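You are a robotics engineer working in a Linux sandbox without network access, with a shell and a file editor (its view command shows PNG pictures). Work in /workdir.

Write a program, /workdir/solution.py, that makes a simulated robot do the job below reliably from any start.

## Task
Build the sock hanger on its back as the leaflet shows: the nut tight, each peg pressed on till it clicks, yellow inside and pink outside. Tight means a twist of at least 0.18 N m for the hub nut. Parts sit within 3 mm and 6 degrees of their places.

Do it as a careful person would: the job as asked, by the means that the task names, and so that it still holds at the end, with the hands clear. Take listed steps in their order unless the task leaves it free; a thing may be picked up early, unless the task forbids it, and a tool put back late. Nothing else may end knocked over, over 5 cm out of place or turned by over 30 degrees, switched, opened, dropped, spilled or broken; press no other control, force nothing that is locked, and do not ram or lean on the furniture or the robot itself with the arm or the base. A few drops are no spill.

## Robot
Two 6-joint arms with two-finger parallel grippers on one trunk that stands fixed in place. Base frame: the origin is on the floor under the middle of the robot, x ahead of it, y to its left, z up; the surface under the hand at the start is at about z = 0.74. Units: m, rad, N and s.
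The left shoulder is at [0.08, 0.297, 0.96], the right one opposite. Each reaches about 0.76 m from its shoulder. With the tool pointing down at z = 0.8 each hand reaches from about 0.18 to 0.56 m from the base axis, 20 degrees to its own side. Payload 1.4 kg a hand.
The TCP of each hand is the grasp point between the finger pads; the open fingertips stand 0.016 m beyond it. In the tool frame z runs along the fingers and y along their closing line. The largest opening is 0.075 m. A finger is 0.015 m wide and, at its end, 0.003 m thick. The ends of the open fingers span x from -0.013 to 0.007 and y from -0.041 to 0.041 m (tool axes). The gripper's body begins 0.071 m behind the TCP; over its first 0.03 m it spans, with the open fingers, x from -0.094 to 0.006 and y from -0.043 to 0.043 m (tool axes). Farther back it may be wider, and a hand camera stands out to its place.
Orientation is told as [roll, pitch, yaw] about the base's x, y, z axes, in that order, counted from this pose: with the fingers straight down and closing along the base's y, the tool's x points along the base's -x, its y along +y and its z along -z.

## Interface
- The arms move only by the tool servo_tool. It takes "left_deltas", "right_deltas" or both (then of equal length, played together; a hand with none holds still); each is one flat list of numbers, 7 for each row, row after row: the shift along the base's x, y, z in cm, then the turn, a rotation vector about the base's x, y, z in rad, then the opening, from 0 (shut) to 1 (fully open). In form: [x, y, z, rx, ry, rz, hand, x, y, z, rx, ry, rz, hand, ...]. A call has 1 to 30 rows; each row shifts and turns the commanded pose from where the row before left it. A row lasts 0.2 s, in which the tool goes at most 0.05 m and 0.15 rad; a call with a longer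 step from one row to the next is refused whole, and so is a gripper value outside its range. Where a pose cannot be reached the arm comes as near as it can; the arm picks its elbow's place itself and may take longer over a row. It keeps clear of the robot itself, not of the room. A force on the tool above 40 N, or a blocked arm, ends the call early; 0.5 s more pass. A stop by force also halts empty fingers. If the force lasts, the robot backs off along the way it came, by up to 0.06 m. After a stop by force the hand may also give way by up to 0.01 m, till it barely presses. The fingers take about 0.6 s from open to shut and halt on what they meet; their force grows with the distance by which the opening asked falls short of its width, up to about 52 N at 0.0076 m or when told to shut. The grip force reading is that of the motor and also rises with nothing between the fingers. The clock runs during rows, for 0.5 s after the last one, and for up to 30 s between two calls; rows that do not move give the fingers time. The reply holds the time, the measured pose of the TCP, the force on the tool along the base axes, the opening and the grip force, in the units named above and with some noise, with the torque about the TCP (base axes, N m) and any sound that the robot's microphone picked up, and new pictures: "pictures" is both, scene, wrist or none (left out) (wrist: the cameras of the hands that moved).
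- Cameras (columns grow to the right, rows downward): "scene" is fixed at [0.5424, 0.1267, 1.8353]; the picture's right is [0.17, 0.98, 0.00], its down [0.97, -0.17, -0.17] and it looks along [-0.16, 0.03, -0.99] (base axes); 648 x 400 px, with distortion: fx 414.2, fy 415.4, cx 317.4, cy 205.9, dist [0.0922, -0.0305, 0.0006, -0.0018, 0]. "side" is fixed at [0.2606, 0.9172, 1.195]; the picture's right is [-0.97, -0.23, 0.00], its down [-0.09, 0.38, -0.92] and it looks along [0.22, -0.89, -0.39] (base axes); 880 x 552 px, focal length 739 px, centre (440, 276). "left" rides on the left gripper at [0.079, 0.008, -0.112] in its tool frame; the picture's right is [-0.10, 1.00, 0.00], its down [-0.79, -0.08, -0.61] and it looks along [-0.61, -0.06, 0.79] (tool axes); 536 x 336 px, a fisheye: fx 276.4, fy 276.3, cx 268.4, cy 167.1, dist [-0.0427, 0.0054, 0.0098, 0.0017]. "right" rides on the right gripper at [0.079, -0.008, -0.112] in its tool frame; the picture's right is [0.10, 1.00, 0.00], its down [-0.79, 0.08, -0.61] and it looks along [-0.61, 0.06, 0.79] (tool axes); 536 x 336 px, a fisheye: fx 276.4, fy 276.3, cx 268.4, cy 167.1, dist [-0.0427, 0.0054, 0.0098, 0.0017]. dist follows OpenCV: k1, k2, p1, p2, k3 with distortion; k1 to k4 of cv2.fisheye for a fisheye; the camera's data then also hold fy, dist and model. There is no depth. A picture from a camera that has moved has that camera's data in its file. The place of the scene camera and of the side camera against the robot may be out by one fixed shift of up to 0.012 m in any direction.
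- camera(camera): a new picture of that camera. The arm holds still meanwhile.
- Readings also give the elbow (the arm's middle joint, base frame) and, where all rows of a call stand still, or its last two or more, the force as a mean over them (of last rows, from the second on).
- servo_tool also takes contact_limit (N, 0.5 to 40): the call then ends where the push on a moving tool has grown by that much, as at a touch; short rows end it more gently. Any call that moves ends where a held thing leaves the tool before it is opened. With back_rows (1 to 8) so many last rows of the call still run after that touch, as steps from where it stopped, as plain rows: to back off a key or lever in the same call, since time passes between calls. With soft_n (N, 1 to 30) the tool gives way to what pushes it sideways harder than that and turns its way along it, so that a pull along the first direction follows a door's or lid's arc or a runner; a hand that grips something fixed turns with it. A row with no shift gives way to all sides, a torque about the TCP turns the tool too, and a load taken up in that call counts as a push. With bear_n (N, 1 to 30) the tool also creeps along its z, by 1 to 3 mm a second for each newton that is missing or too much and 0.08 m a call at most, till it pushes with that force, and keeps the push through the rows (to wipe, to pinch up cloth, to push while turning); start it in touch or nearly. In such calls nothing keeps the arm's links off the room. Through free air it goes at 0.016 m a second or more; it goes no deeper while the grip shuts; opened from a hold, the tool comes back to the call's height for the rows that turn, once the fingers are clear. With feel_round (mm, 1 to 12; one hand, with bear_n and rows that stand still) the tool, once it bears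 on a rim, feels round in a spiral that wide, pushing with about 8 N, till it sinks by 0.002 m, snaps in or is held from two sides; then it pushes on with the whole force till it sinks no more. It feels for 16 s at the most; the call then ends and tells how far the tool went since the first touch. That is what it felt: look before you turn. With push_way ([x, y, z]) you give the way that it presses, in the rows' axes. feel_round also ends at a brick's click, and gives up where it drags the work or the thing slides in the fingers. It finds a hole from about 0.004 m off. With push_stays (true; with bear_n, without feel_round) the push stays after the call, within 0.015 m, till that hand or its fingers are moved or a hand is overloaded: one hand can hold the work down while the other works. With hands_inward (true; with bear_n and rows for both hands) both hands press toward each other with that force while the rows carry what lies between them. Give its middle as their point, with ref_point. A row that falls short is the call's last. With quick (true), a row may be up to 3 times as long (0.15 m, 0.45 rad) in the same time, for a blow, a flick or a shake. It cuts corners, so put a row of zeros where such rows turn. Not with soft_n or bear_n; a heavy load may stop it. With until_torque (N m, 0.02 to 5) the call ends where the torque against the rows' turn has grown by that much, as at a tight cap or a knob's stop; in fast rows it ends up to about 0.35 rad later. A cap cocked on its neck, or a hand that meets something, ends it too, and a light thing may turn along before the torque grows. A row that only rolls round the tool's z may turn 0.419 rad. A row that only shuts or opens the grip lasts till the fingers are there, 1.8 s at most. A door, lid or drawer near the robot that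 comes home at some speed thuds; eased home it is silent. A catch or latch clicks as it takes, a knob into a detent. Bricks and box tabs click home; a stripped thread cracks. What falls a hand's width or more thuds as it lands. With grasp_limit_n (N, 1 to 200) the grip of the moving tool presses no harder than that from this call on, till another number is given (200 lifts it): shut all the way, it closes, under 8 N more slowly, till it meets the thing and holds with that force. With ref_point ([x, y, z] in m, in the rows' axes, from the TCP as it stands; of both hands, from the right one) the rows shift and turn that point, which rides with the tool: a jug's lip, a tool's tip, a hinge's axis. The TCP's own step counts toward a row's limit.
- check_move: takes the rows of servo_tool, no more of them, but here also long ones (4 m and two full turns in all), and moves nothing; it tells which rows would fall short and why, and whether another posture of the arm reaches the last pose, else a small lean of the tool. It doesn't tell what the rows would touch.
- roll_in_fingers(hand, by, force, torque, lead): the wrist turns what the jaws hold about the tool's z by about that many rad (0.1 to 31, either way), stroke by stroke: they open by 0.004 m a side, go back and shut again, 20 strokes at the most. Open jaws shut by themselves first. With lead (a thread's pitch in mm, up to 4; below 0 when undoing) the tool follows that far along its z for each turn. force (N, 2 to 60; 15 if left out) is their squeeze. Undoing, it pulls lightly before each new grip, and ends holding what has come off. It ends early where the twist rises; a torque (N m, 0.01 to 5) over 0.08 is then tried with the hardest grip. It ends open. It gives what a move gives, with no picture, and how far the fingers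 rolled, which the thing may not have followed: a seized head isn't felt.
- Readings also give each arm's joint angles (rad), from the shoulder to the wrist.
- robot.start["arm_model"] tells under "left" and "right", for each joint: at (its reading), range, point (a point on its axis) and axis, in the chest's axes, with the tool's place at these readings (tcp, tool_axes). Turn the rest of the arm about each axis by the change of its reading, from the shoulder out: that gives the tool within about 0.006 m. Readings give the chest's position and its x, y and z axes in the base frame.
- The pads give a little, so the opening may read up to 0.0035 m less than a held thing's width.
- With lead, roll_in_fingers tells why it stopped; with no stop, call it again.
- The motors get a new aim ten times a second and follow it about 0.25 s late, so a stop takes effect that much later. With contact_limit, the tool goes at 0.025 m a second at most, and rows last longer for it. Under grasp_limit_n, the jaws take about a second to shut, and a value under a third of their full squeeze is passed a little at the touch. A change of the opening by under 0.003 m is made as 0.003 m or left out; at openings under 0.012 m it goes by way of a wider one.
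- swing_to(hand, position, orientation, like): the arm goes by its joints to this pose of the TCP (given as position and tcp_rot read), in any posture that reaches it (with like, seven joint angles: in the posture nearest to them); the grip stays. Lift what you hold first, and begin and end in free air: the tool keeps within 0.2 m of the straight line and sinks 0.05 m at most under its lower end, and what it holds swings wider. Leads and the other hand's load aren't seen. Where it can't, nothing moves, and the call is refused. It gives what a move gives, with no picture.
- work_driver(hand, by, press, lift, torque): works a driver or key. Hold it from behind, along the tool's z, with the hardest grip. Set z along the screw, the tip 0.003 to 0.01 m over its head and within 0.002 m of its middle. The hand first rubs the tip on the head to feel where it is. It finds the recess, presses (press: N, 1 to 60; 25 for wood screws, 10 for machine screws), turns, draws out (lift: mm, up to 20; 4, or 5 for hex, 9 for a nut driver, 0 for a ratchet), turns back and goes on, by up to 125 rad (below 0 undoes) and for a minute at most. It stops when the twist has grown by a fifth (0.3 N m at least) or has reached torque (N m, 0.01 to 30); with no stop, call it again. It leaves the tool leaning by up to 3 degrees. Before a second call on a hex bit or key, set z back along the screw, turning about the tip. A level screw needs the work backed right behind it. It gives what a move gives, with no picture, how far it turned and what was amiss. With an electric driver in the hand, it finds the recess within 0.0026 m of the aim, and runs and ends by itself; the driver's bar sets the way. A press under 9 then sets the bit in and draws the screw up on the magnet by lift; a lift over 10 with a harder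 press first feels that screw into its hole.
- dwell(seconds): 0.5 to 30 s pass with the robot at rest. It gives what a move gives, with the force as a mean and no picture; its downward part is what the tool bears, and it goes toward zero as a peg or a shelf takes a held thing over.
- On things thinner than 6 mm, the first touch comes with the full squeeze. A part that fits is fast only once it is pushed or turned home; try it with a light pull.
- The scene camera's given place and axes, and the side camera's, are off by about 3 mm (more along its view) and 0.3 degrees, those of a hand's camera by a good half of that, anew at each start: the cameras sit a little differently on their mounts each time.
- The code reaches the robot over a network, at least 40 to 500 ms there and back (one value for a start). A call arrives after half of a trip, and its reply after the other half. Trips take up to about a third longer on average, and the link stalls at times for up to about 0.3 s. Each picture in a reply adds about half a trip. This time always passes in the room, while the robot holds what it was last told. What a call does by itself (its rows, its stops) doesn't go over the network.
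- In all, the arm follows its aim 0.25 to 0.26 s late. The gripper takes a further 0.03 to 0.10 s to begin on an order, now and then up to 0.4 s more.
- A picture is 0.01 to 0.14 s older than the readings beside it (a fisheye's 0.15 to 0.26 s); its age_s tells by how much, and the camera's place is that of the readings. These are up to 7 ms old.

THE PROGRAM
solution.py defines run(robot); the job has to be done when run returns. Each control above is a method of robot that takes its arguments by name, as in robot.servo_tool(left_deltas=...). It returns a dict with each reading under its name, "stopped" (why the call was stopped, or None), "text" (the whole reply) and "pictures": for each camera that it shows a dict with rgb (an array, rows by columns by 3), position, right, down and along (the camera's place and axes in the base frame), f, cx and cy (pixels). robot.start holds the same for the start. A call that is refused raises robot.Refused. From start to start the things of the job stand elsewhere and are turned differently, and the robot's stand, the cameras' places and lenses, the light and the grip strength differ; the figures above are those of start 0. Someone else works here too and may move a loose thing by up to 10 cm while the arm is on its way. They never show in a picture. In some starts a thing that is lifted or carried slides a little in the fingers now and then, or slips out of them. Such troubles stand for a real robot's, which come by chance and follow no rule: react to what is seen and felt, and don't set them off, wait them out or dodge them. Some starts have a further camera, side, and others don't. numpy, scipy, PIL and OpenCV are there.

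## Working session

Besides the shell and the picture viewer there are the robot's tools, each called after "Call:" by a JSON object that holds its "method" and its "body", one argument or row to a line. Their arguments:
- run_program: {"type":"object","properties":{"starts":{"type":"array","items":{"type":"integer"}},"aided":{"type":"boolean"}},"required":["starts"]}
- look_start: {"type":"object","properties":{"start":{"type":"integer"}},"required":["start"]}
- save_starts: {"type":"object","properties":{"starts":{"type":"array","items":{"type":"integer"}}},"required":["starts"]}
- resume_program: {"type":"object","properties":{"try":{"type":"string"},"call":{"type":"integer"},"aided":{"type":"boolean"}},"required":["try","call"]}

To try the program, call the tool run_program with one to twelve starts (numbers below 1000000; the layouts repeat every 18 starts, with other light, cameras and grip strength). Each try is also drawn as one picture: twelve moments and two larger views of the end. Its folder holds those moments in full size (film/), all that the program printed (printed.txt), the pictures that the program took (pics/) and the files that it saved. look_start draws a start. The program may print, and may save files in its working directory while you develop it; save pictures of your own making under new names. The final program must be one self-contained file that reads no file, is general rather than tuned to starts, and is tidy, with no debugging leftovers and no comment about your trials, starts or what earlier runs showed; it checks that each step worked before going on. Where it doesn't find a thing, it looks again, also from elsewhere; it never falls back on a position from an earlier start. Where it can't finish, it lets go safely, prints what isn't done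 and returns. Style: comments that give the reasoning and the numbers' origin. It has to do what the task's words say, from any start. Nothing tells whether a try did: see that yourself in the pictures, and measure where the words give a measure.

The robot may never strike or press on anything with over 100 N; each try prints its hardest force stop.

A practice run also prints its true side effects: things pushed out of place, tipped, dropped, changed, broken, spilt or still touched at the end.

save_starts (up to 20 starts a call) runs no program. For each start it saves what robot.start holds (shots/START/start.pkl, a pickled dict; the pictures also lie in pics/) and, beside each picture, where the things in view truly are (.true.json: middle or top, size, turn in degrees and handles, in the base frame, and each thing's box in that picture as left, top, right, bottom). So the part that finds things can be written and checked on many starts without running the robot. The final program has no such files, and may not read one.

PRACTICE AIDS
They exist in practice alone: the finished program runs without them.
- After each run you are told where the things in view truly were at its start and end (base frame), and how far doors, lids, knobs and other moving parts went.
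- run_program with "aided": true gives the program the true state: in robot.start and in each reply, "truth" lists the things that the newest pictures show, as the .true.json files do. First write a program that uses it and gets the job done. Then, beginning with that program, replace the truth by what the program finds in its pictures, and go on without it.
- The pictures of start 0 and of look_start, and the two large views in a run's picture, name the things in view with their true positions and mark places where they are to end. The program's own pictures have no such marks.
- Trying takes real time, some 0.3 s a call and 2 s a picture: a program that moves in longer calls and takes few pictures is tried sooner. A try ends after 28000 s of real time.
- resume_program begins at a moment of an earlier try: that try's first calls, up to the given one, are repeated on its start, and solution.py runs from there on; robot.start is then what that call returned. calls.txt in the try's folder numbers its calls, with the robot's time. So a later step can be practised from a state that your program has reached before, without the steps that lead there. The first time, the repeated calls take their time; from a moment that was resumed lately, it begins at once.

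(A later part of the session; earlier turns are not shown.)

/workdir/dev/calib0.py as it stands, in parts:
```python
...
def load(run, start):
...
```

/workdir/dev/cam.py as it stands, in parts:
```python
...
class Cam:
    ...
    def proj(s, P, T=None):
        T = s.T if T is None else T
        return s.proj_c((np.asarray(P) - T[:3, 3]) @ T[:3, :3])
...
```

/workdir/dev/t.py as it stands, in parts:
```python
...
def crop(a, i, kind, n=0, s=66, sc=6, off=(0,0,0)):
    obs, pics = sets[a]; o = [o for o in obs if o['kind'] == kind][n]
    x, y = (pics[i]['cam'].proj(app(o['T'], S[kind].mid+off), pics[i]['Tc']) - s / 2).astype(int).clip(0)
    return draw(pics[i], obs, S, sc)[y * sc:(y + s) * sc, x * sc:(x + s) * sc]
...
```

```bash
cd /workdir; cat dev/shp.py dev/parts.py dev/calib0.py
```

```text
from cam import *
def ring(r, z, n=24, x=0., y=0., a0=0.):
    a = a0 + np.arange(n) * 2 * np.pi / n
    return np.c_[x + r * np.cos(a), y + r * np.sin(a), np.full(n, float(z))]
def cyl(r, z0, z1, x=0., y=0., n=24, r1=None):
    return ring(r, z0, n, x, y), ring(r if r1 is None else r1, z1, n, x, y)
def prism(xy, z0, z1):
    xy = np.array(xy, float); return np.c_[xy, np.full(len(xy), float(z0))], np.c_[xy, np.full(len(xy), float(z1))]
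def box(x0, x1, y0, y1, z0, z1): return prism([(x0, y0), (x1, y0), (x1, y1), (x0, y1)], z0, z1)
def turned(piece, a):
    R = expm([0, 0, a]); return piece[0] @ R.T, piece[1] @ R.T
def unit(v): return v / (np.linalg.norm(v, axis=-1, keepdims=True) + 1e-12)
class Shape:
    def __init__(s, pieces, holes=(), spacing=1.5, like=None):
        N, D, first, E = [], [], [], []
        for lo, hi in pieces:
            lo, hi = lo * 1e-3, hi * 1e-3; n = len(lo); mid = (lo.mean(0) + hi.mean(0)) / 2
            lo1, hi1 = np.roll(lo, -1, 0), np.roll(hi, -1, 0)
            nn = unit(np.vstack([np.cross(hi1 - lo, hi - lo1), np.cross(lo, lo1).sum(0), np.cross(hi, hi1).sum(0)]))
            on = np.vstack([(lo + lo1 + hi + hi1) / 4, lo.mean(0), hi.mean(0)])
            nn *= np.sign(((on - mid) * nn).sum(1))[:, None]
            first.append(sum(map(len, N))); N.append(nn); D.append((nn * on).sum(1))
            for i in range(n):
                E += [(lo[i], lo1[i], nn[i], nn[n]), (hi[i], hi1[i], nn[i], nn[n + 1]), (lo[i], hi[i], nn[i], nn[(i - 1) % n])]
        s.N, s.D, s.first = np.vstack(N), np.concatenate(D), np.array(first)
        s.verts = np.vstack([np.vstack(p) for p in pieces]) * 1e-3
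        s.mid = (s.verts.min(0) + s.verts.max(0)) / 2; s.radius = np.linalg.norm(s.verts - s.mid, axis=1).max()
        a, b, n1, n2 = map(np.array, zip(*E))
        s.count = like.count if like else np.maximum(1, np.round(np.linalg.norm(b - a, axis=1) * 1e3 / spacing)).astype(int)
        k = np.repeat(np.arange(len(a)), s.count); t = np.concatenate([(np.arange(c) + 0.5) / c for c in s.count])
        P = a[k] + (b - a)[k] * t[:, None]; tan = unit(b - a)[k]; n1, n2 = n1[k], n2[k]
        e = 2e-4; m = unit(n1 - n2)
        i1, i2, i3 = s.inside(P + e * m + e * 0.2 * n1), s.inside(P - e * m + e * 0.2 * n2), s.inside(P + e * (n1 + n2))
        s.keep = like.keep if like else ~(i1 | i2 | i3)
        s.cc = like.cc if like else (i3 & (i1 != i2), i1)
        cc, i1 = s.cc
        n1, n2 = np.where((cc & i1)[:, None], -n1, n1), np.where((cc & ~i1)[:, None], -n2, n2)
        kp = s.keep | cc
        s.P, s.tan, s.n1, s.n2 = P[kp], tan[kp], n1[kp], n2[kp]; s.concave = cc[kp]
        s.sharp = (s.n1 * s.n2).sum(1) < 0.6
        s.hole = np.zeros(len(s.P), bool)
        for (x, y, z, r, up) in holes:
            p = ring(r, z, 14, x, y) * 1e-3; rad = ring(1, 0, 14); n = np.tile([0., 0., up], (14, 1))
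            s.P = np.vstack([s.P, p]); s.tan = np.vstack([s.tan, np.cross(n, rad)]); s.n1 = np.vstack([s.n1, n]); s.n2 = np.vstack([s.n2, n - 0.01 * rad])
            s.concave = np.r_[s.concave, np.zeros(14, bool)]; s.sharp = np.r_[s.sharp, np.ones(14, bool)]; s.hole = np.r_[s.hole, np.ones(14, bool)]
    def inside(s, P):
        return (np.maximum.reduceat(P @ s.N.T - s.D, s.first, 1) < 0).any(1)
    def hits(s, A, B):
        a = (A @ s.N.T - s.D).astype(np.float32); b = (B @ s.N.T - s.D).astype(np.float32)
        t = a / (a - b + 1e-12)
        t0 = np.maximum.reduceat(np.where(a > 0, np.where(b > 0, 2, t), 0), s.first, 1)
        t1 = np.minimum.reduceat(np.where(b > 0, t, 1), s.first, 1)
        return (t0 < t1).any(1)
def app(T, P): return P @ T[:3, :3].T + T[:3, 3]
def inv(T): return mk(T[:3, :3].T, -T[:3, :3].T @ T[:3, 3])
def edges_seen(shape, T, eye, others=()):
    e = app(inv(T), eye); v = unit(e - shape.P)
    f1, f2 = (shape.n1 * v).sum(1), (shape.n2 * v).sum(1)
    contour = ((f1 > 0) != (f2 > 0)) & ~shape.concave
    i = np.flatnonzero(contour | (shape.sharp & (f1 > 0.1) & (f2 > 0.1)))
    out = unit(np.cross(shape.tan[i], v[i])); out *= np.sign((out * (shape.n1[i] + shape.n2[i])).sum(1))[:, None]
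    A = shape.P[i] + 2e-4 * unit(shape.n1[i] + shape.n2[i]) + 3e-4 * v[i]
    ok = ~shape.hits(A, e[None])
    for sh, To in others:
        M = inv(To) @ T; ok &= ~sh.hits(app(M, A), app(M, e)[None])
    i, out = i[ok], out[ok]
    Q = shape.P[i] + 8e-4 * out
    outline = contour[i] & ~shape.hits(Q - 0.2 * v[i], e[None])
    return i, out, outline
def chroma(rgb):
    x = np.log(cv2.GaussianBlur(rgb.astype(np.float32), (0, 0), 0.7) + 6)
    return x[..., 0] - x[..., 1], x[..., 2] - x[..., 1], x
def ramp(x, a, b): return np.clip((x - a) / (b - a), 0, 1)
def classes(rgb):
    u, v, x = chroma(rgb); top = x.max(2)
    lit = ramp(top, np.log(26), np.log(40))
    C = dict(
        teal=ramp(u, -0.28, -0.5) * ramp(v, 0.3, 0.15) * ramp(v - u, 0.2, 0.4) * lit,
        yellow=ramp(v, -0.7, -1.0) * ramp(u, 0.0, 0.1) * ramp(u, 0.7, 0.55) * lit,
        pink=ramp(u, 0.25, 0.45) * ramp(v / np.maximum(u, 0.1), 0.08, 0.2) * lit,
        red=ramp(u, 0.6, 0.9) * ramp(v / np.maximum(u, 0.1), 0.2, 0.1) * ramp(v, -0.45, -0.3) * lit,
        white=ramp(u, -0.12, -0.05) * ramp(u, 0.3, 0.2) * ramp(v, -0.4, -0.28) * ramp(v, 0.25, 0.12) * ramp(top, np.log(60), np.log(95)),
        blue=ramp(v, 0.1, 0.25) * ramp(u, 0.2, 0.05) * ramp(u + v, -0.3, -0.1))
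    return C
def look_up(img, uv):
    uv = uv.astype(np.float32); sh = uv.shape[:-1]; n = int(np.prod(sh)); m = uv.reshape(-1, 2)
    m = np.vstack([m, np.zeros((-n % 1024, 2), np.float32)]).reshape(-1, 1024, 2)
    r = cv2.remap(img, m, None, cv2.INTER_LINEAR, borderMode=cv2.BORDER_REPLICATE)
    return r.reshape(-1, *img.shape[2:])[:n].reshape(*sh, *img.shape[2:])
def outline_px(cam, Tc, shape, T, i, out):
    P = app(T, shape.P[i]); uv = cam.proj(P, Tc)
    t = unit(cam.proj(P + 1e-4 * shape.tan[i] @ T[:3, :3].T, Tc) - uv); n = np.c_[-t[:, 1], t[:, 0]]
    n *= np.sign((n * (cam.proj(P + 1e-4 * out @ T[:3, :3].T, Tc) - uv)).sum(1))[:, None]
    return uv, n, t
def find_edges(img, cls, uv, n, t, outline, reach):
    s = np.arange(-reach - 2, reach + 2.01, 0.5)
    line = uv[:, None] + s[None, :, None] * n[:, None]
    prof = sum(look_up(img, line + k * t[:, None]) for k in (-0.8, 0, 0.8)) / 3
    g = np.zeros(prof.shape[:2]); g[:, 2:-2] = np.linalg.norm(prof[:, 4:] - prof[:, :-4], axis=2) / 2
    c = look_up(cls, line); gate = np.zeros_like(g); gate[:, 4:-4] = c[:, :-8] * (1 - c[:, 8:])
    peak = np.zeros_like(g, bool); peak[:, 1:-1] = (g[:, 1:-1] >= g[:, :-2]) & (g[:, 1:-1] > g[:, 2:])
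    score = np.sqrt(g) * peak * np.where(outline[:, None], 0.25 + gate, 1) * np.exp(-0.5 * (s / (0.8 * reach)) ** 2) * (np.abs(s) <= reach)
    j = np.clip(score.argmax(1), 1, len(s) - 2); k = np.arange(len(j))
    a, b, c_ = g[k, j - 1], g[k, j], g[k, j + 1]
    d = s[j] + 0.5 * 0.5 * (a - c_) / np.minimum(a - 2 * b + c_, -1e-6)
    w = ramp(b, 3, 14) * (score[k, j] > 0) * np.where(outline, 0.3 + 0.7 * gate[k, j], 0.6)
    lum = prof @ np.float32([0.3, 0.59, 0.11]); a, b = lum[k, np.maximum(j - 3, 0)], lum[k, np.minimum(j + 3, len(s) - 1)]
    return np.clip(d, -reach, reach), w, (a - b) / (a + b + 1)
from shp import *
PAR = dict(
 arm=dict(L=142., w=6.5, h=18., step=26., sh=4., hx=7., hr=3.3, s1=77., s2=134., sr=2.4, sz=24., w0=6.5, h0=18.),
 hub=dict(R=43., t=4., ro=43., ri=38., wh=16., ga=11., gh=11., pr=26., ph=26., pd=2.5, pz=15., br=8., bz=17., sr=3., sz=39.),
 hook=dict(L=45., w=6., h=16., step=26., sh=4., hx=7., hr=3.3, cx=72., cy=0., R=24., r=5.5, cz=5.5, a0=-185., a1=95.),
 disc=dict(R=36., t=3., r=13., h=13., hr=3.5),
 nut=dict(R=13., h=14., hr=3.),
 peg=dict(sr=4.7, sz=8., w=6., b=9.5, m=7., mz=61., tp=3., H=67., bz=8., k=9.5, kz=12.),
 mat=dict(a=135.5, b=406., z=0.))
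def arm(p):
    return [box(0, p['step'], -p['w0'], p['w0'], p['sh'], p['h0']), box(p['step'], p['L'], -p['w'], p['w'], 0, p['h'])] + \
        [cyl(p['sr'], p['h'], p['sz'], x, n=12) for x in (p['s1'], p['s2'])], [(p['hx'], 0, p['h0'], p['hr'], 1)]
def hub(p):
    pcs = [cyl(p['R'], 0, p['t'], n=48), cyl(p['br'], p['t'], p['bz']), cyl(p['sr'], p['bz'], p['sz'], n=12)]
    for a in (0, 45, 135, 225, 315):
        r = p['pr'] if a else p['ph']
        pcs.append(turned(cyl(p['pd'], p['t'], p['pz'], r, n=12), np.radians(a)))
    for a, b, n in ((p['gh'], 45 - p['ga'], 2), (45 + p['ga'], 135 - p['ga'], 3), (135 + p['ga'], 225 - p['ga'], 3), (225 + p['ga'], 315 - p['ga'], 3), (315 + p['ga'], 360 - p['gh'], 2)):
        e = np.radians(np.linspace(a, b, n + 1)); h = (e[1] - e[0]) / 2
        for m in e[:-1] + h:
            y = p.get('yk', 41.) * np.tan(h) + p.get('y0', 0.)
            pcs.append(turned(box(p['ri'], p['ro'], -y, y, p['t'], p['wh']), m))
    return pcs, []
def hook(p):
    pcs = [box(0, p['step'], -p['w'], p['w'], p['sh'], p['h']), box(p['step'], p['L'], -p['w'], p['w'], 0, p['h'])]
    c = ring(1, 0, 12); rs = []
    for a in np.radians(np.linspace(p['a0'], p['a1'], 12)):
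        r = p['R'] + p['r'] * c[:, 0]
        rs.append(np.c_[p['cx'] + r * np.cos(a), p['cy'] + r * np.sin(a), p['cz'] + p['r'] * c[:, 1]])
    return pcs + list(zip(rs[:-1], rs[1:])), [(p['hx'], 0, p['h'], p['hr'], 1)]
def disc(p): return [cyl(p['R'], 0, p['t'], n=48), cyl(p['r'], p['t'], p['h'], n=32)], [(0, 0, p['h'], p['hr'], 1)]
def nut(p): return [cyl(p['R'], 0, p['h'], n=32)], [(0, 0, p['h'], p['hr'], 1)]
def peg(p):
    prof = [(p['b'], p['bz']), (p['m'], p['mz']), (p['tp'], p['H'])]
    prof = np.array(prof + [(-x, z) for x, z in prof[::-1]])
    return [cyl(p['sr'], 0, p['bz'], n=16), tuple(np.c_[prof[:, 0], np.full(len(prof), y), prof[:, 1]] for y in (-p['w'], p['w']))], []
def mat(p): return [box(-p['a'], p['a'], -p['b'], p['b'], p['z'] - 0.1, p['z'])], []
BUILD = dict(arm=arm, hub=hub, hook=hook, disc=disc, nut=nut, peg=peg, mat=mat)
def make(kind, p=None, like=None): return Shape(*BUILD[kind](p or PAR[kind]), like=like, spacing=8 if kind == 'mat' else 1.5)
def finger(w, sg):
    tip = np.array([(7, 0, 16), (7, 3.5, 16), (-13, 3.5, 16), (-13, 0, 16)], float)
    root = np.array([(8, 0, -60), (8, 22, -60), (-60, 22, -60), (-60, 0, -60)], float)
    return tuple((v + [0, w * 500, 0]) * [1, sg, 1] for v in (tip, root))
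def gripper(w): return Shape([finger(w, 1), finger(w, -1), box(-94, 8, -65, 65, -100, -60)], spacing=4)
def things(truth):
    out = []
    for t in truth:
        n = t['name']; kind = [k for k in ('nut', 'peg', 'arm', 'hub', 'hook', 'disc') if k in n][0]
        col = dict(nut='red', arm='white', disc='white', hub='teal', hook='teal').get(kind) or n.split()[0]
        yaw = np.radians(t['yaw'] + (90 if kind == 'hub' else 0))
        R = expm([0, 0, yaw]); m = make(kind).mid * [1, 1, 0]
        out.append(dict(kind=kind, col=col, T=mk(R, np.r_[t['centre'][:2], t['foot_top_z'][0]] - R @ m)))
    return out
from parts import *
import pickle, json, glob
def load(run, start):
    T = {}
    for f in glob.glob(f'/workdir/shots/{start}/pics/*.true.json'):
        for t in json.load(open(f))['things']: T[(t['name'], tuple(t['centre']))] = t
    obs = things(T.values())
    c = np.mean([o['T'][:3, 3] for o in obs if o['kind'] == 'peg'], 0)
    obs.append(dict(kind='mat', col='blue', T=mk(np.eye(3), c + [0.015, 0, 0])))
    pics = []
    for l in pickle.load(open(f'/workdir/runs/{run}/log.pkl', 'rb')):
        r = l['r']; h = l['hand']
        if h in r['pictures'] and not any('reach' in k for k in r):
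            c = Cam(r['pictures'][h]); tool = mk(rot_of(r[h + '_tcp_rot']), r[h + '_position'])
            pics.append(dict(cam=c, hand=h, tool=tool, mount=inv(tool) @ c.T, Tc=c.T.copy(), w=r[h + '_width'], q=np.array(r[h + '_joint angles'])[IDX], C=classes(c.rgb), img=c.rgb.astype(np.float32), tag=l['tag'], f=r[h+'_wrist_force']))
    return obs, pics
def seen(pic, obs, S):
    res = []; cam, Tc = pic['cam'], pic['Tc']; G = (gripper(pic['w']), Tc @ inv(pic['mount']))
    for k, o in enumerate(obs):
        sh = S[o['kind']]; c = app(o['T'], sh.mid); uv = cam.proj(c, Tc)
        if o['kind'] != 'mat' and not (-80 < uv[0] < 616 and -80 < uv[1] < 330): continue
        oth = [(S[b['kind']], b['T']) for b in obs if b is not o and b['kind'] != 'mat' and (o['kind'] == 'mat' or np.linalg.norm(b['T'][:3, 3] - c) < 0.17)]
        i, out, ol = edges_seen(sh, o['T'], Tc[:3, 3], oth + [G])
        if not len(i): continue
        uv, n, t = outline_px(cam, Tc, sh, o['T'], i, out)
        ok = (uv[:, 0] > 4) & (uv[:, 0] < 531) & (uv[:, 1] > 4) & (uv[:, 1] < 331) & (np.linalg.norm(uv - cam.c, axis=1) < 280)
        if o['kind'] == 'mat': ok &= ol
        if ok.sum() > 5: res.append(dict(k=k, i=i[ok], uv=uv[ok], n=n[ok], t=t[ok], ol=ol[ok]))
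    return res
def coarse(pic, obs, S):
    cam = pic['cam']
    for span, step, gap in ((6, 0.75, 4), (1.2, 0.3, 2)):
        E = seen(pic, obs, S); best = (-1e9, None)
        g = np.radians(np.arange(-span, span + 1e-6, step)); W = np.array(np.meshgrid(g, g, g[::2])).reshape(3, -1).T
        Rs = Rot.from_rotvec(W).as_matrix(); sc = np.zeros(len(W))
        for e in E:
            o = obs[e['k']]; j = np.flatnonzero(e['ol'])[::4]
            if not len(j): continue
            d = cam.ray_c(e['uv'][j]); uv = cam.proj_c(np.einsum('kj,wji->wki', d, Rs))
            c = cv2.GaussianBlur(pic['C'][o['col']], (0, 0), gap / 2)
            sc += (look_up(c, uv - gap * e['n'][j]) - look_up(c, uv + gap * e['n'][j])).sum(1) * (2 if o['kind'] == 'mat' else 1)
        pic['Tc'] = pic['Tc'] @ mk(Rs[sc.argmax()], [0, 0, 0])
def draw(pic, obs, S, scale=2):
    im = cv2.resize((255 * (pic['cam'].rgb / 255) ** 0.8).astype(np.uint8), None, fx=scale, fy=scale, interpolation=cv2.INTER_CUBIC)
    G = gripper(pic['w']); Tt = pic['Tc'] @ inv(pic['mount']); i, out, ol = edges_seen(G, Tt, pic['Tc'][:3, 3])
    for e in seen(pic, obs, S) + [dict(uv=pic['cam'].proj(app(Tt, G.P[i]), pic['Tc']), ol=ol)]:
        for p, ol in zip(e['uv'], e['ol']):
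            cv2.circle(im, tuple(int(v) for v in ((p + 0.5) * scale - 0.5) * 16), 12, (255, 0, 0) if ol else (255, 160, 0), -1, cv2.LINE_AA, 4)
    return im
def nudge(T, x): return mk(expm(x[3:]) @ T[:3, :3], T[:3, 3] + x[:3])
def measure(pic, obs, S, reach):
    E = seen(pic, obs, S)
    for e in E:
        d, w, e['con'] = find_edges(pic['img'], pic['C'][obs[e['k']]['col']], e['uv'], e['n'], e['t'], e['ol'], reach)
        e['q'] = e['uv'] + d[:, None] * e['n']; e['w'] = w
    return E
def fit_cam(pic, obs, S, reaches=(6, 4, 3)):
    for reach in reaches:
        E = measure(pic, obs, S, reach)
        P = np.vstack([app(obs[e['k']]['T'], S[obs[e['k']]['kind']].P[e['i']]) for e in E]); q, n, w = (np.concatenate([e[k] for e in E]) for k in 'qnw')
        for it in range(4):
            f = lambda T: ((pic['cam'].proj(P, T) - q) * n).sum(1)
            r = f(pic['Tc']); J = np.array([(f(nudge(pic['Tc'], 1e-5 * e)) - r) / 1e-5 for e in np.eye(6)]).T
            ww = w / (1 + (r / (reach / 3)) ** 2)
            pic['Tc'] = nudge(pic['Tc'], -np.linalg.solve(J.T @ (J * ww[:, None]) + np.eye(6) * 1e3, J.T @ (ww * r)))
if __name__ == '__main__':
    np.set_printoptions(precision=2, suppress=True, linewidth=160)
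    S = {k: make(k) for k in PAR}; sets = []
    for run, st in (('003_start0', 0), ('004_start3', 3)):
        obs, pics = load(run, st); pics = [p for p in pics if p['tag'] not in ('leaflet', 'iso', 'above')]
        for p in pics:
            coarse(p, obs, S); fit_cam(p, obs, S)
            Tt = p['Tc'] @ inv(p['mount'])
            print(p['hand'], p['tag'], p['q'], (Tt[:3, 3] - p['tool'][:3, 3]) * 1e3, np.degrees(logm(Tt[:3, :3] @ p['tool'][:3, :3].T)))
        sets.append((obs, pics))
    pickle.dump(sets, open('/workdir/dev/sets.pkl', 'wb'))
    obs, pics = sets[1]
    cv2.imwrite('/workdir/v/a.png', np.vstack([np.hstack([draw(pics[i], obs, S)[:480, 150:950] for i in r]) for r in ((0, 3), (9, 13), (16, 5))])[..., ::-1])
```

```bash
cd /workdir; cat dev/mont.py; python dev/mont.py runs/006_start3/pics/{010,012,015,032,033,036,052,054,057,074,075,078}_right.png -o v/m1.png -c 3 -s 1
```

```text
import sys
from PIL import Image, ImageDraw
def mont(files, out, cols=3, scale=1, crop=None):
    ims=[Image.open(f).convert('RGB') for f in files]
    if crop: ims=[i.crop(crop) for i in ims]
    ims=[i.resize((int(i.width*scale),int(i.height*scale)),Image.LANCZOS) for i in ims]
    w=max(i.width for i in ims); h=max(i.height for i in ims)
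    W=Image.new('RGB',(w*min(cols,len(ims)),h*((len(ims)+cols-1)//cols)))
    for k,i in enumerate(ims):
        ImageDraw.Draw(i).text((2,2),str(files[k]).split('/')[-1],fill=(255,255,0))
        W.paste(i,((k%cols)*w,(k//cols)*h))
    W.save(out)
if __name__=='__main__':
    import argparse
    a=argparse.ArgumentParser(); a.add_argument('files',nargs='+'); a.add_argument('-o',default='v/a.png'); a.add_argument('-c',type=int,default=3); a.add_argument('-s',type=float,default=1); a.add_argument('-k',default=None)
    a=a.parse_args(); mont(a.files,a.o,a.c,a.s,tuple(map(int,a.k.split(','))) if a.k else None)
```

View /workdir/v/m1.png

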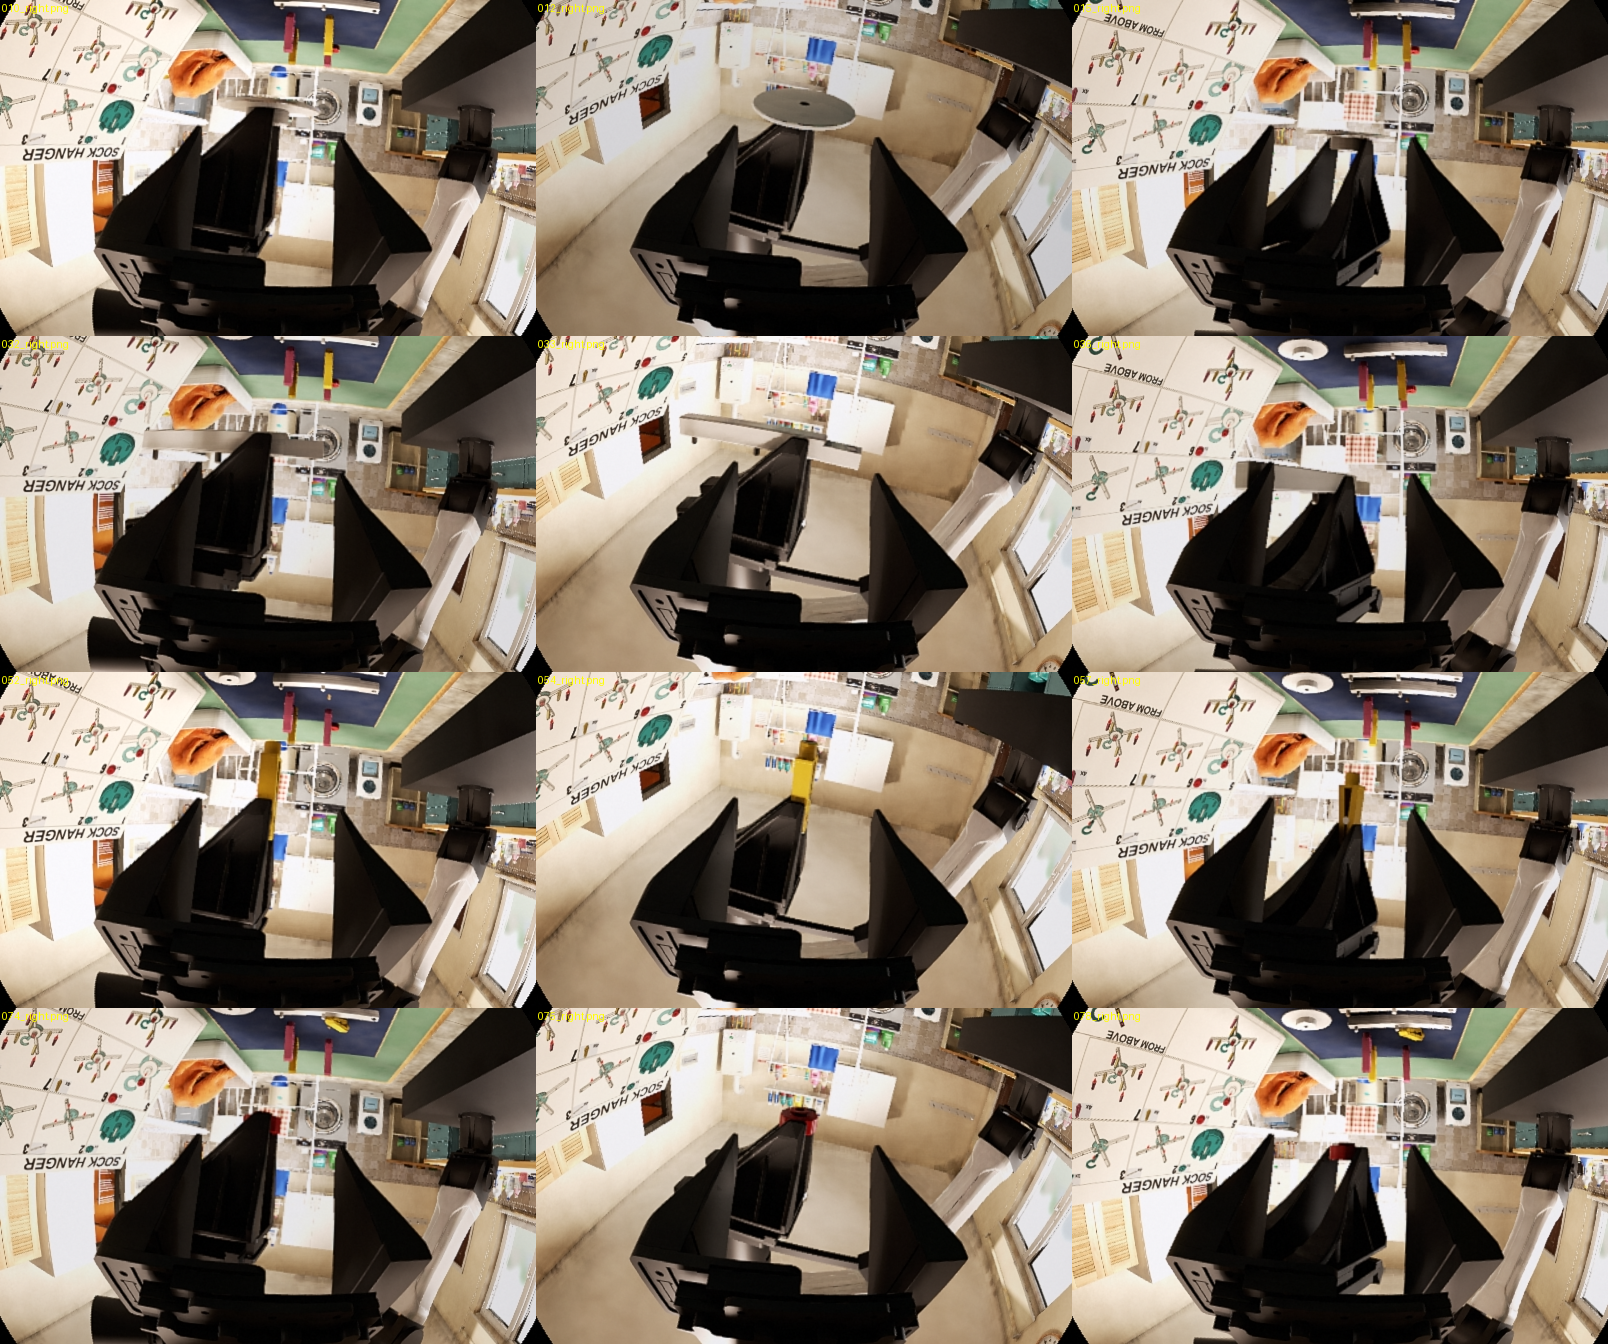

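```bash
cd /workdir; cat > dev/z.py <<'E'
import sys
from PIL import Image
import numpy as np
def z(items,out,cols,s,rot=False,gam=1.0):
    ims=[]
    for f,c in items:
        i=Image.open(f).convert('RGB').crop(c)
        if gam!=1: i=Image.fromarray((255*(np.array(i)/255)**gam).astype('uint8'))
        i=i.resize((int(i.width*s),int(i.height*s)),Image.BICUBIC)
        ims.append(i.rotate(180) if rot else i)
    w=max(i.width for i in ims); h=max(i.height for i in ims)
    W=Image.new('RGB',(w*min(cols,len(ims)),h*((len(ims)+cols-1)//cols)))
    for k,i in enumerate(ims): W.paste(i,((k%cols)*w,(k//cols)*h))
    W.save(out)
E
python - <<'E'
import sys; sys.path.insert(0,'dev')
from z import z
P='runs/006_start3/pics/%03d_right.png'
z([(P%10,(210,70,340,160)),(P%12,(205,60,335,150)),(P%15,(210,90,340,180)),(P%32,(210,70,340,160)),(P%33,(205,60,335,150)),(P%52,(210,60,340,150)),(P%54,(205,60,335,150)),(P%57,(210,90,340,180)),(P%74,(210,70,340,160)),(P%75,(205,70,335,160)),(P%78,(210,100,340,190)),(P%36,(150,100,280,190))],'v/m1.png',3,4,True,0.7)
E
```

```text
(no output)
```

View /workdir/v/m1.png

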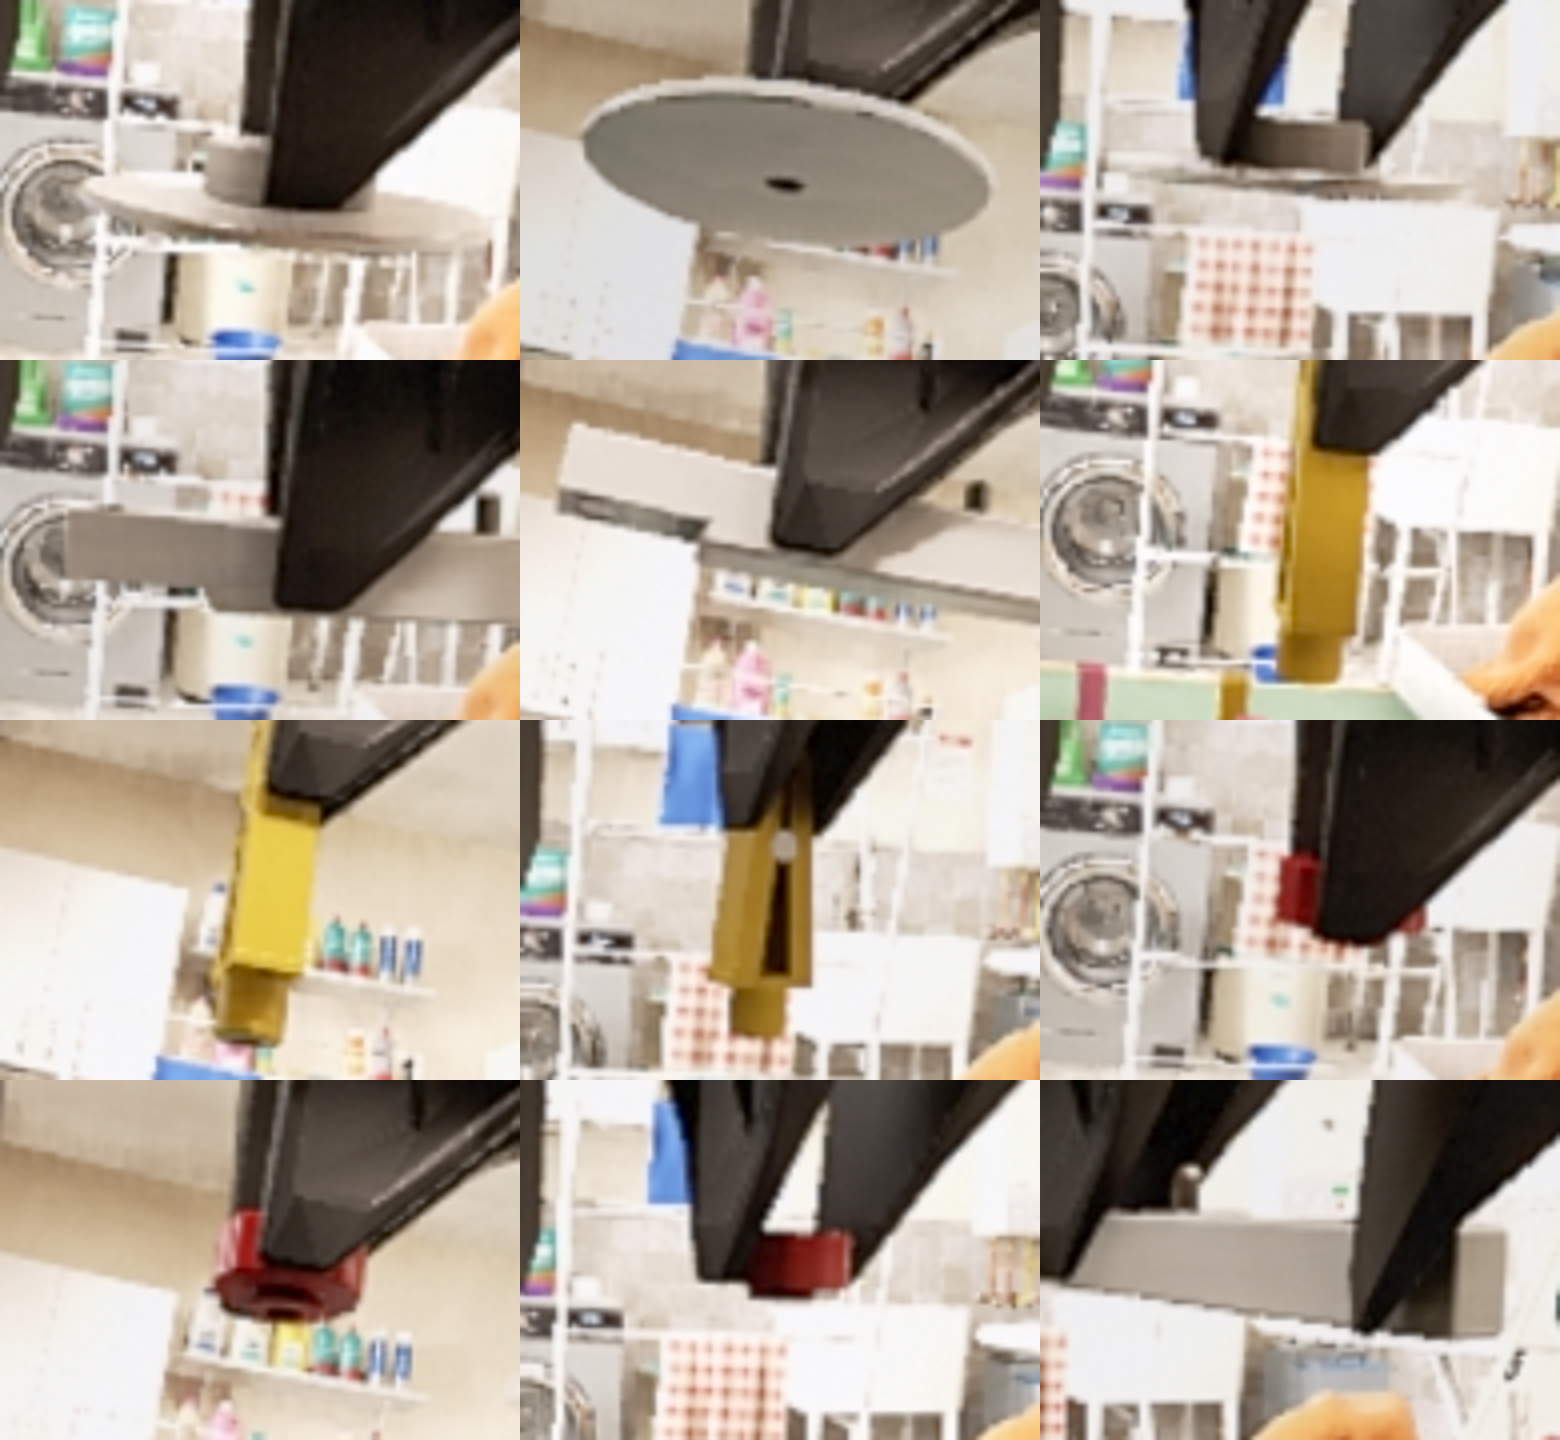

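```bash
cd /workdir; python - <<'E'
import pickle, numpy as np, json
np.set_printoptions(precision=4,suppress=True,linewidth=150)
for st in (3,7):
    s=pickle.load(open(f'shots/{st}/start.pkl','rb'))
    print([k for k in s], s['chest position'], s['chest axes'])
    m=s['arm_model']['left']
    for k in m: print(k, np.array(m[k]).tolist())
print(open('shots/3/pics/000_scene.true.json').read()[:900])
E
cat dev/errfit2.py | head -40
```

```text
['stopped', 'text', 't', 'left_position', 'left_tcp_rot', 'left_wrist_force', 'left_torque', 'left_width', 'left_gripper_force', 'left_joint angles', 'left_elbow', 'right_position', 'right_tcp_rot', 'right_wrist_force', 'right_torque', 'right_width', 'right_gripper_force', 'right_joint angles', 'right_elbow', 'chest position', 'chest axes', 'pictures', 'arm_model'] [0.0, 0.0001, 0.96] [[1.0, 0.0, 0.0], [0.0, 1.0, 0.0], [0.0, 0.0, 1.0]]
at [0.46984, 0.16232, 0.0, 1.47655, 1.50081, 1.57289, 0.4674]
range [[-2.58309, 3.01942], [-1.53589, 2.05949], [0.0, 0.0], [0.03491, 3.05433], [-1.53589, 1.53589], [0.03491, 3.10669], [-2.05949, 2.05949]]
point [[0.06, 0.3, -0.0409], [0.0778, 0.2909, 0.0], [0.0778, 0.2909, 0.0], [0.1158, 0.2716, 0.2605], [0.3374, 0.1591, 0.3037], [0.3728, 0.1412, 0.2298], [0.3377, 0.1591, 0.1944]]
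axis [[0.0, 0.0, -1.0], [0.4527, 0.8917, 0.0], [0.0, 0.0, 0.0], [0.4527, 0.8917, 0.0], [0.4527, 0.8917, 0.0], [0.8917, -0.4527, 0.002], [-0.0027, -0.0009, 1.0]]
slides [False, False, False, False, False, False, False]
tcp [0.294, 0.1593, 0.0633]
tool_axes [[-1.0, 0.0024, -0.0027], [0.0024, 1.0, 0.0009], [0.0027, 0.0009, -1.0]]
['stopped', 'text', 't', 'left_position', 'left_tcp_rot', 'left_wrist_force', 'left_torque', 'left_width', 'left_gripper_force', 'left_joint angles', 'left_elbow', 'right_position', 'right_tcp_rot', 'right_wrist_force', 'right_torque', 'right_width', 'right_gripper_force', 'right_joint angles', 'right_elbow', 'chest position', 'chest axes', 'pictures', 'arm_model'] [0.0, 0.0001, 0.9601] [[1.0, -0.0002, 0.0], [0.0002, 1.0, 0.0], [0.0, 0.0, 1.0]]
at [-0.50876, 0.07924, 0.0, 1.8113, 1.24826, 1.57725, -0.50772]
range [[-2.58309, 3.01942], [-1.53589, 2.05949], [0.0, 0.0], [0.03491, 3.05433], [-1.53589, 1.53589], [0.03491, 3.10669], [-2.05949, 2.05949]]
point [[0.06, 0.3, -0.0409], [0.0775, 0.3097, 0.0], [0.0775, 0.3097, 0.0], [0.0957, 0.3199, 0.2632], [0.3153, 0.4424, 0.2431], [0.35, 0.4618, 0.1692], [0.3155, 0.4428, 0.1338]]
axis [[0.0, 0.0, -1.0], [-0.4871, 0.8733, 0.0], [0.0, 0.0, 0.0], [-0.4871, 0.8733, 0.0], [-0.4871, 0.8733, 0.0], [0.8733, 0.4871, 0.0027], [0.0007, -0.0069, 1.0]]
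slides [False, False, False, False, False, False, False]
tcp [0.2714, 0.4436, 0.0029]
tool_axes [[-1.0, -0.0011, 0.0007], [-0.0011, 1.0, 0.0069], [-0.0007, 0.0069, -1.0]]
{"time_s": 0.0, "things": [{"name": "hanger hub", "centre": [0.256, 0.032, 0.766], "size": [0.088, 0.086, 0.039], "yaw": 57.0, "tilt": 0, "foot_top_z": [0.747, 0.786], "box": [303, 199, 331, 234]}, {"name": "hanger arm", "centre": [0.324, 0.225, 0.759], "size": [0.142, 0.013, 0.024], "yaw": 0.0, "tilt": 0, "foot_top_z": [0.747, 0.771], "box": [391, 239, 400, 262]}, {"name": "hanger arm", "centre": [0.324, 0.175, 0.759], "size": [0.142, 0.013, 0.024], "yaw": 0.0, "tilt": 0, "foot_top_z": [0.747, 0.771], "box": [373, 255, 380, 264]}, {"name": "hanger arm", "centre": [0.286, -0.169, 0.759], "size": [0.142, 0.013, 0.024], "yaw": 26.0, "tilt": 0, "foot_top_z": [0.747, 0.771], "box": [221, 212, 254, 261]}, {"name": "hanger arm", "centre": [0.324, -0.225, 0.759], "size": [0.142, 0.013, 0.024], "yaw": 0.0, "tilt": 0, "foot_top_z": [0.747, 0.771], "box": [211, 226, 221, 283]}, {"name": "hanger ho
from calib1 import *
from scipy.optimize import least_squares
sets, P = pickle.load(open('sets3.pkl', 'rb'))
for a, st, h in ((0, 0, 'left'), (1, 3, 'left')):
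    s = pickle.load(open(f'/workdir/shots/{st}/start.pkl', 'rb')); K = Kin(s['arm_model'][h], np.array(s['chest position']))
    pics = [p for p in sets[a][1] if p['hand'] == h]
    M = np.mean([p['mount'] for p in pics], 0); M = mk(Rot.from_matrix(M[:3, :3]).as_matrix(), M[:3, 3])
    for p in pics: p['qq'] = K.ik(p['cam'].T @ inv(M), p['q'])[0]
    def models(name, x, q):
        T0 = K.fk(q); T = K.fk(q + x[:6])
        if name == 'shift': T[:3, 3] += x[12:15]
        if name == 'sep': T[:3, 3] = K.fk(q + x[15:21])[:3, 3]
        if name == 'sep+shift': T[:3, 3] = K.fk(q + x[15:21])[:3, 3] + x[12:15]
        if name == 'scaled': T[:3, 3] = T0[:3, 3] + (T[:3, 3] - T0[:3, 3]) * x[15] * 10 + x[12:15]
        if name == 'toolrot': T = K.fk(q + x[:6]) @ mk(expm(x[15:18]), [0, 0, 0])
        if name == 'baserot': T = mk(expm(x[15:18]), x[12:15]) @ T
        return T
    for name in ('shift', 'sep', 'sep+shift', 'scaled', 'toolrot', 'baserot'):
        def res(x, raw=False):
            out = []
            for p in pics:
                T = models(name, x, p['qq']) @ M @ mk(expm(x[9:12]), x[6:9])
                d = np.r_[T[:3, 3] - p['Tc'][:3, 3] - [0, 0, 0.002], logm(T[:3, :3] @ p['Tc'][:3, :3].T)]
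                if raw:
                    Ta, Tb = T @ inv(M), p['Tc'] @ inv(M); out.append(np.r_[(Ta[:3, 3] - Tb[:3, 3] - [0, 0, 0.002]) * 1e3, np.degrees(d[3:])])
                else: out.append(np.linalg.solve(np.linalg.cholesky(p['cov'] * 1 + np.diag([3e-4 ** 2] * 3 + [2e-3 ** 2] * 3)), d))
            return np.array(out) if raw else np.r_[np.ravel(out), x[6:9] / 0.0017, x[9:12] / 0.003, x[12:] / 0.1, x[:6] / 0.1]
        r = least_squares(res, np.zeros(21), loss='soft_l1')
        e = res(r.x, True)
        print(st, h, name, 'rms', np.sqrt((e ** 2).mean(0)), '\n     off', np.degrees(r.x[:6]), 'mount', r.x[6:9] * 1e3, np.degrees(r.x[9:12]), 'shift', r.x[12:15] * 1e3, np.degrees(r.x[15:]))
```

```bash
cd /workdir; python - <<'E'
import sys; sys.path.insert(0,'dev')
from z import z
P='runs/006_start3/pics/%03d_right.png'
z([(P%n,(0,0,536,336)) for n in (16,1,58,79)],'v/m1.png',2,1.5,True,0.55)
E
```

```text
(no output)
```

View /workdir/v/m1.png

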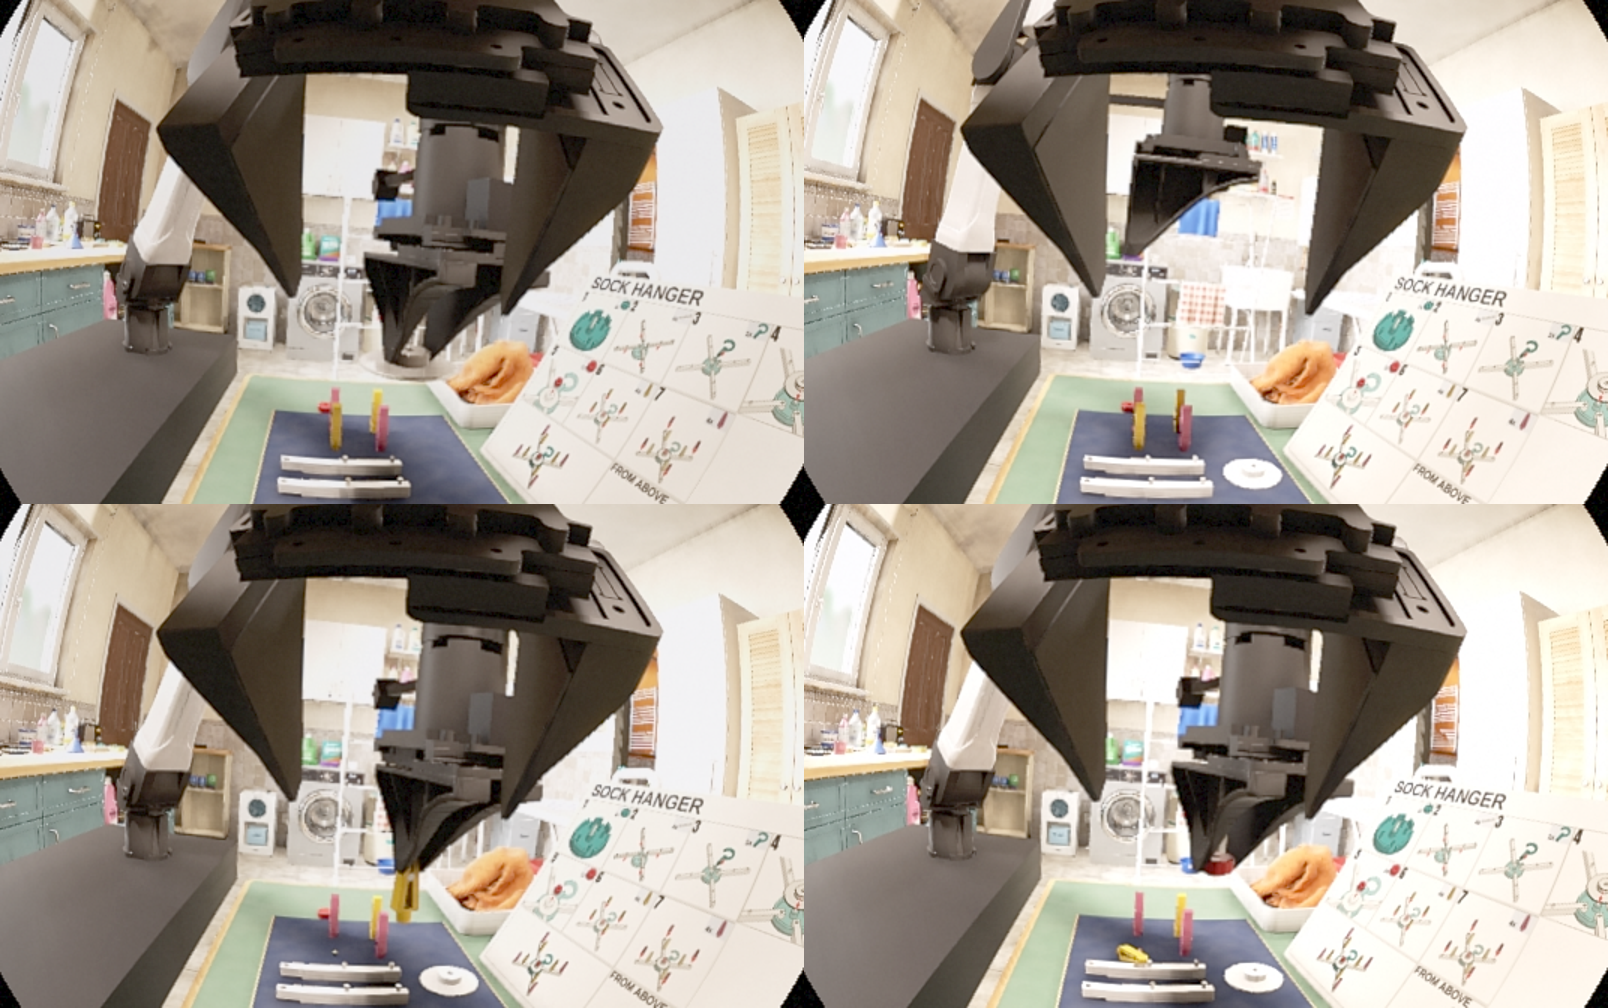

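```bash
cd /workdir; cat > dev/ortho.py <<'E'
import sys; sys.path.insert(0,'/workdir/dev')
from cam import *
import pickle, json, glob
def ortho(st,res=0.002):
    s=pickle.load(open(f'/workdir/shots/{st}/start.pkl','rb')); c=Cam(s['pictures']['scene'])
    X,Y=np.meshgrid(np.arange(0.85,0.12,-res),np.arange(0.62,-0.58,-res),indexing='ij')
    uv=c.proj(np.stack([X,Y,0*X+0.75],-1)).astype(np.float32)
    im=cv2.remap(c.rgb,uv,None,cv2.INTER_CUBIC)
    T={}
    for f in glob.glob(f'/workdir/shots/{st}/pics/*.true.json'):
        for t in json.load(open(f))['things']: T[(t['name'],tuple(t['centre']))]=t
    for t in T.values():
        x,y,z=t['centre']; a=np.radians(t['yaw']); L,W=t['size'][:2]
        P=np.array([[x+i*L/2*np.cos(a)-j*W/2*np.sin(a),y+i*L/2*np.sin(a)+j*W/2*np.cos(a)] for i,j in ((1,1),(1,-1),(-1,-1),(-1,1))])
        p=np.c_[(0.62-P[:,1])/res,(0.85-P[:,0])/res]
        cv2.polylines(im,[(p*16).astype(np.int32)],True,(255,0,0) if t['tilt']>2 else (255,160,0),1,cv2.LINE_AA,4)
    for sy in (.3,-.3): cv2.circle(im,(int((0.62-sy)/res),int((0.85-.06)/res)),int(.49/res),(0,255,255),1)
    cv2.putText(im,str(st),(5,20),0,0.7,(255,255,0),2)
    return im
if __name__=='__main__':
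    l=[int(a) for a in sys.argv[1:]]
    ims=[ortho(s,0.0023) for s in l]
    cv2.imwrite('/workdir/v/m1.png',np.vstack([np.hstack(ims[i:i+3]) for i in range(0,len(ims),3)])[...,::-1])
E
python dev/ortho.py 0 1 2 3 4 5 6 7 8 9 10 11; cp v/m1.png v/m2.png; python dev/ortho.py 12 13 14 15 16 17
```

```text
(no output)
```

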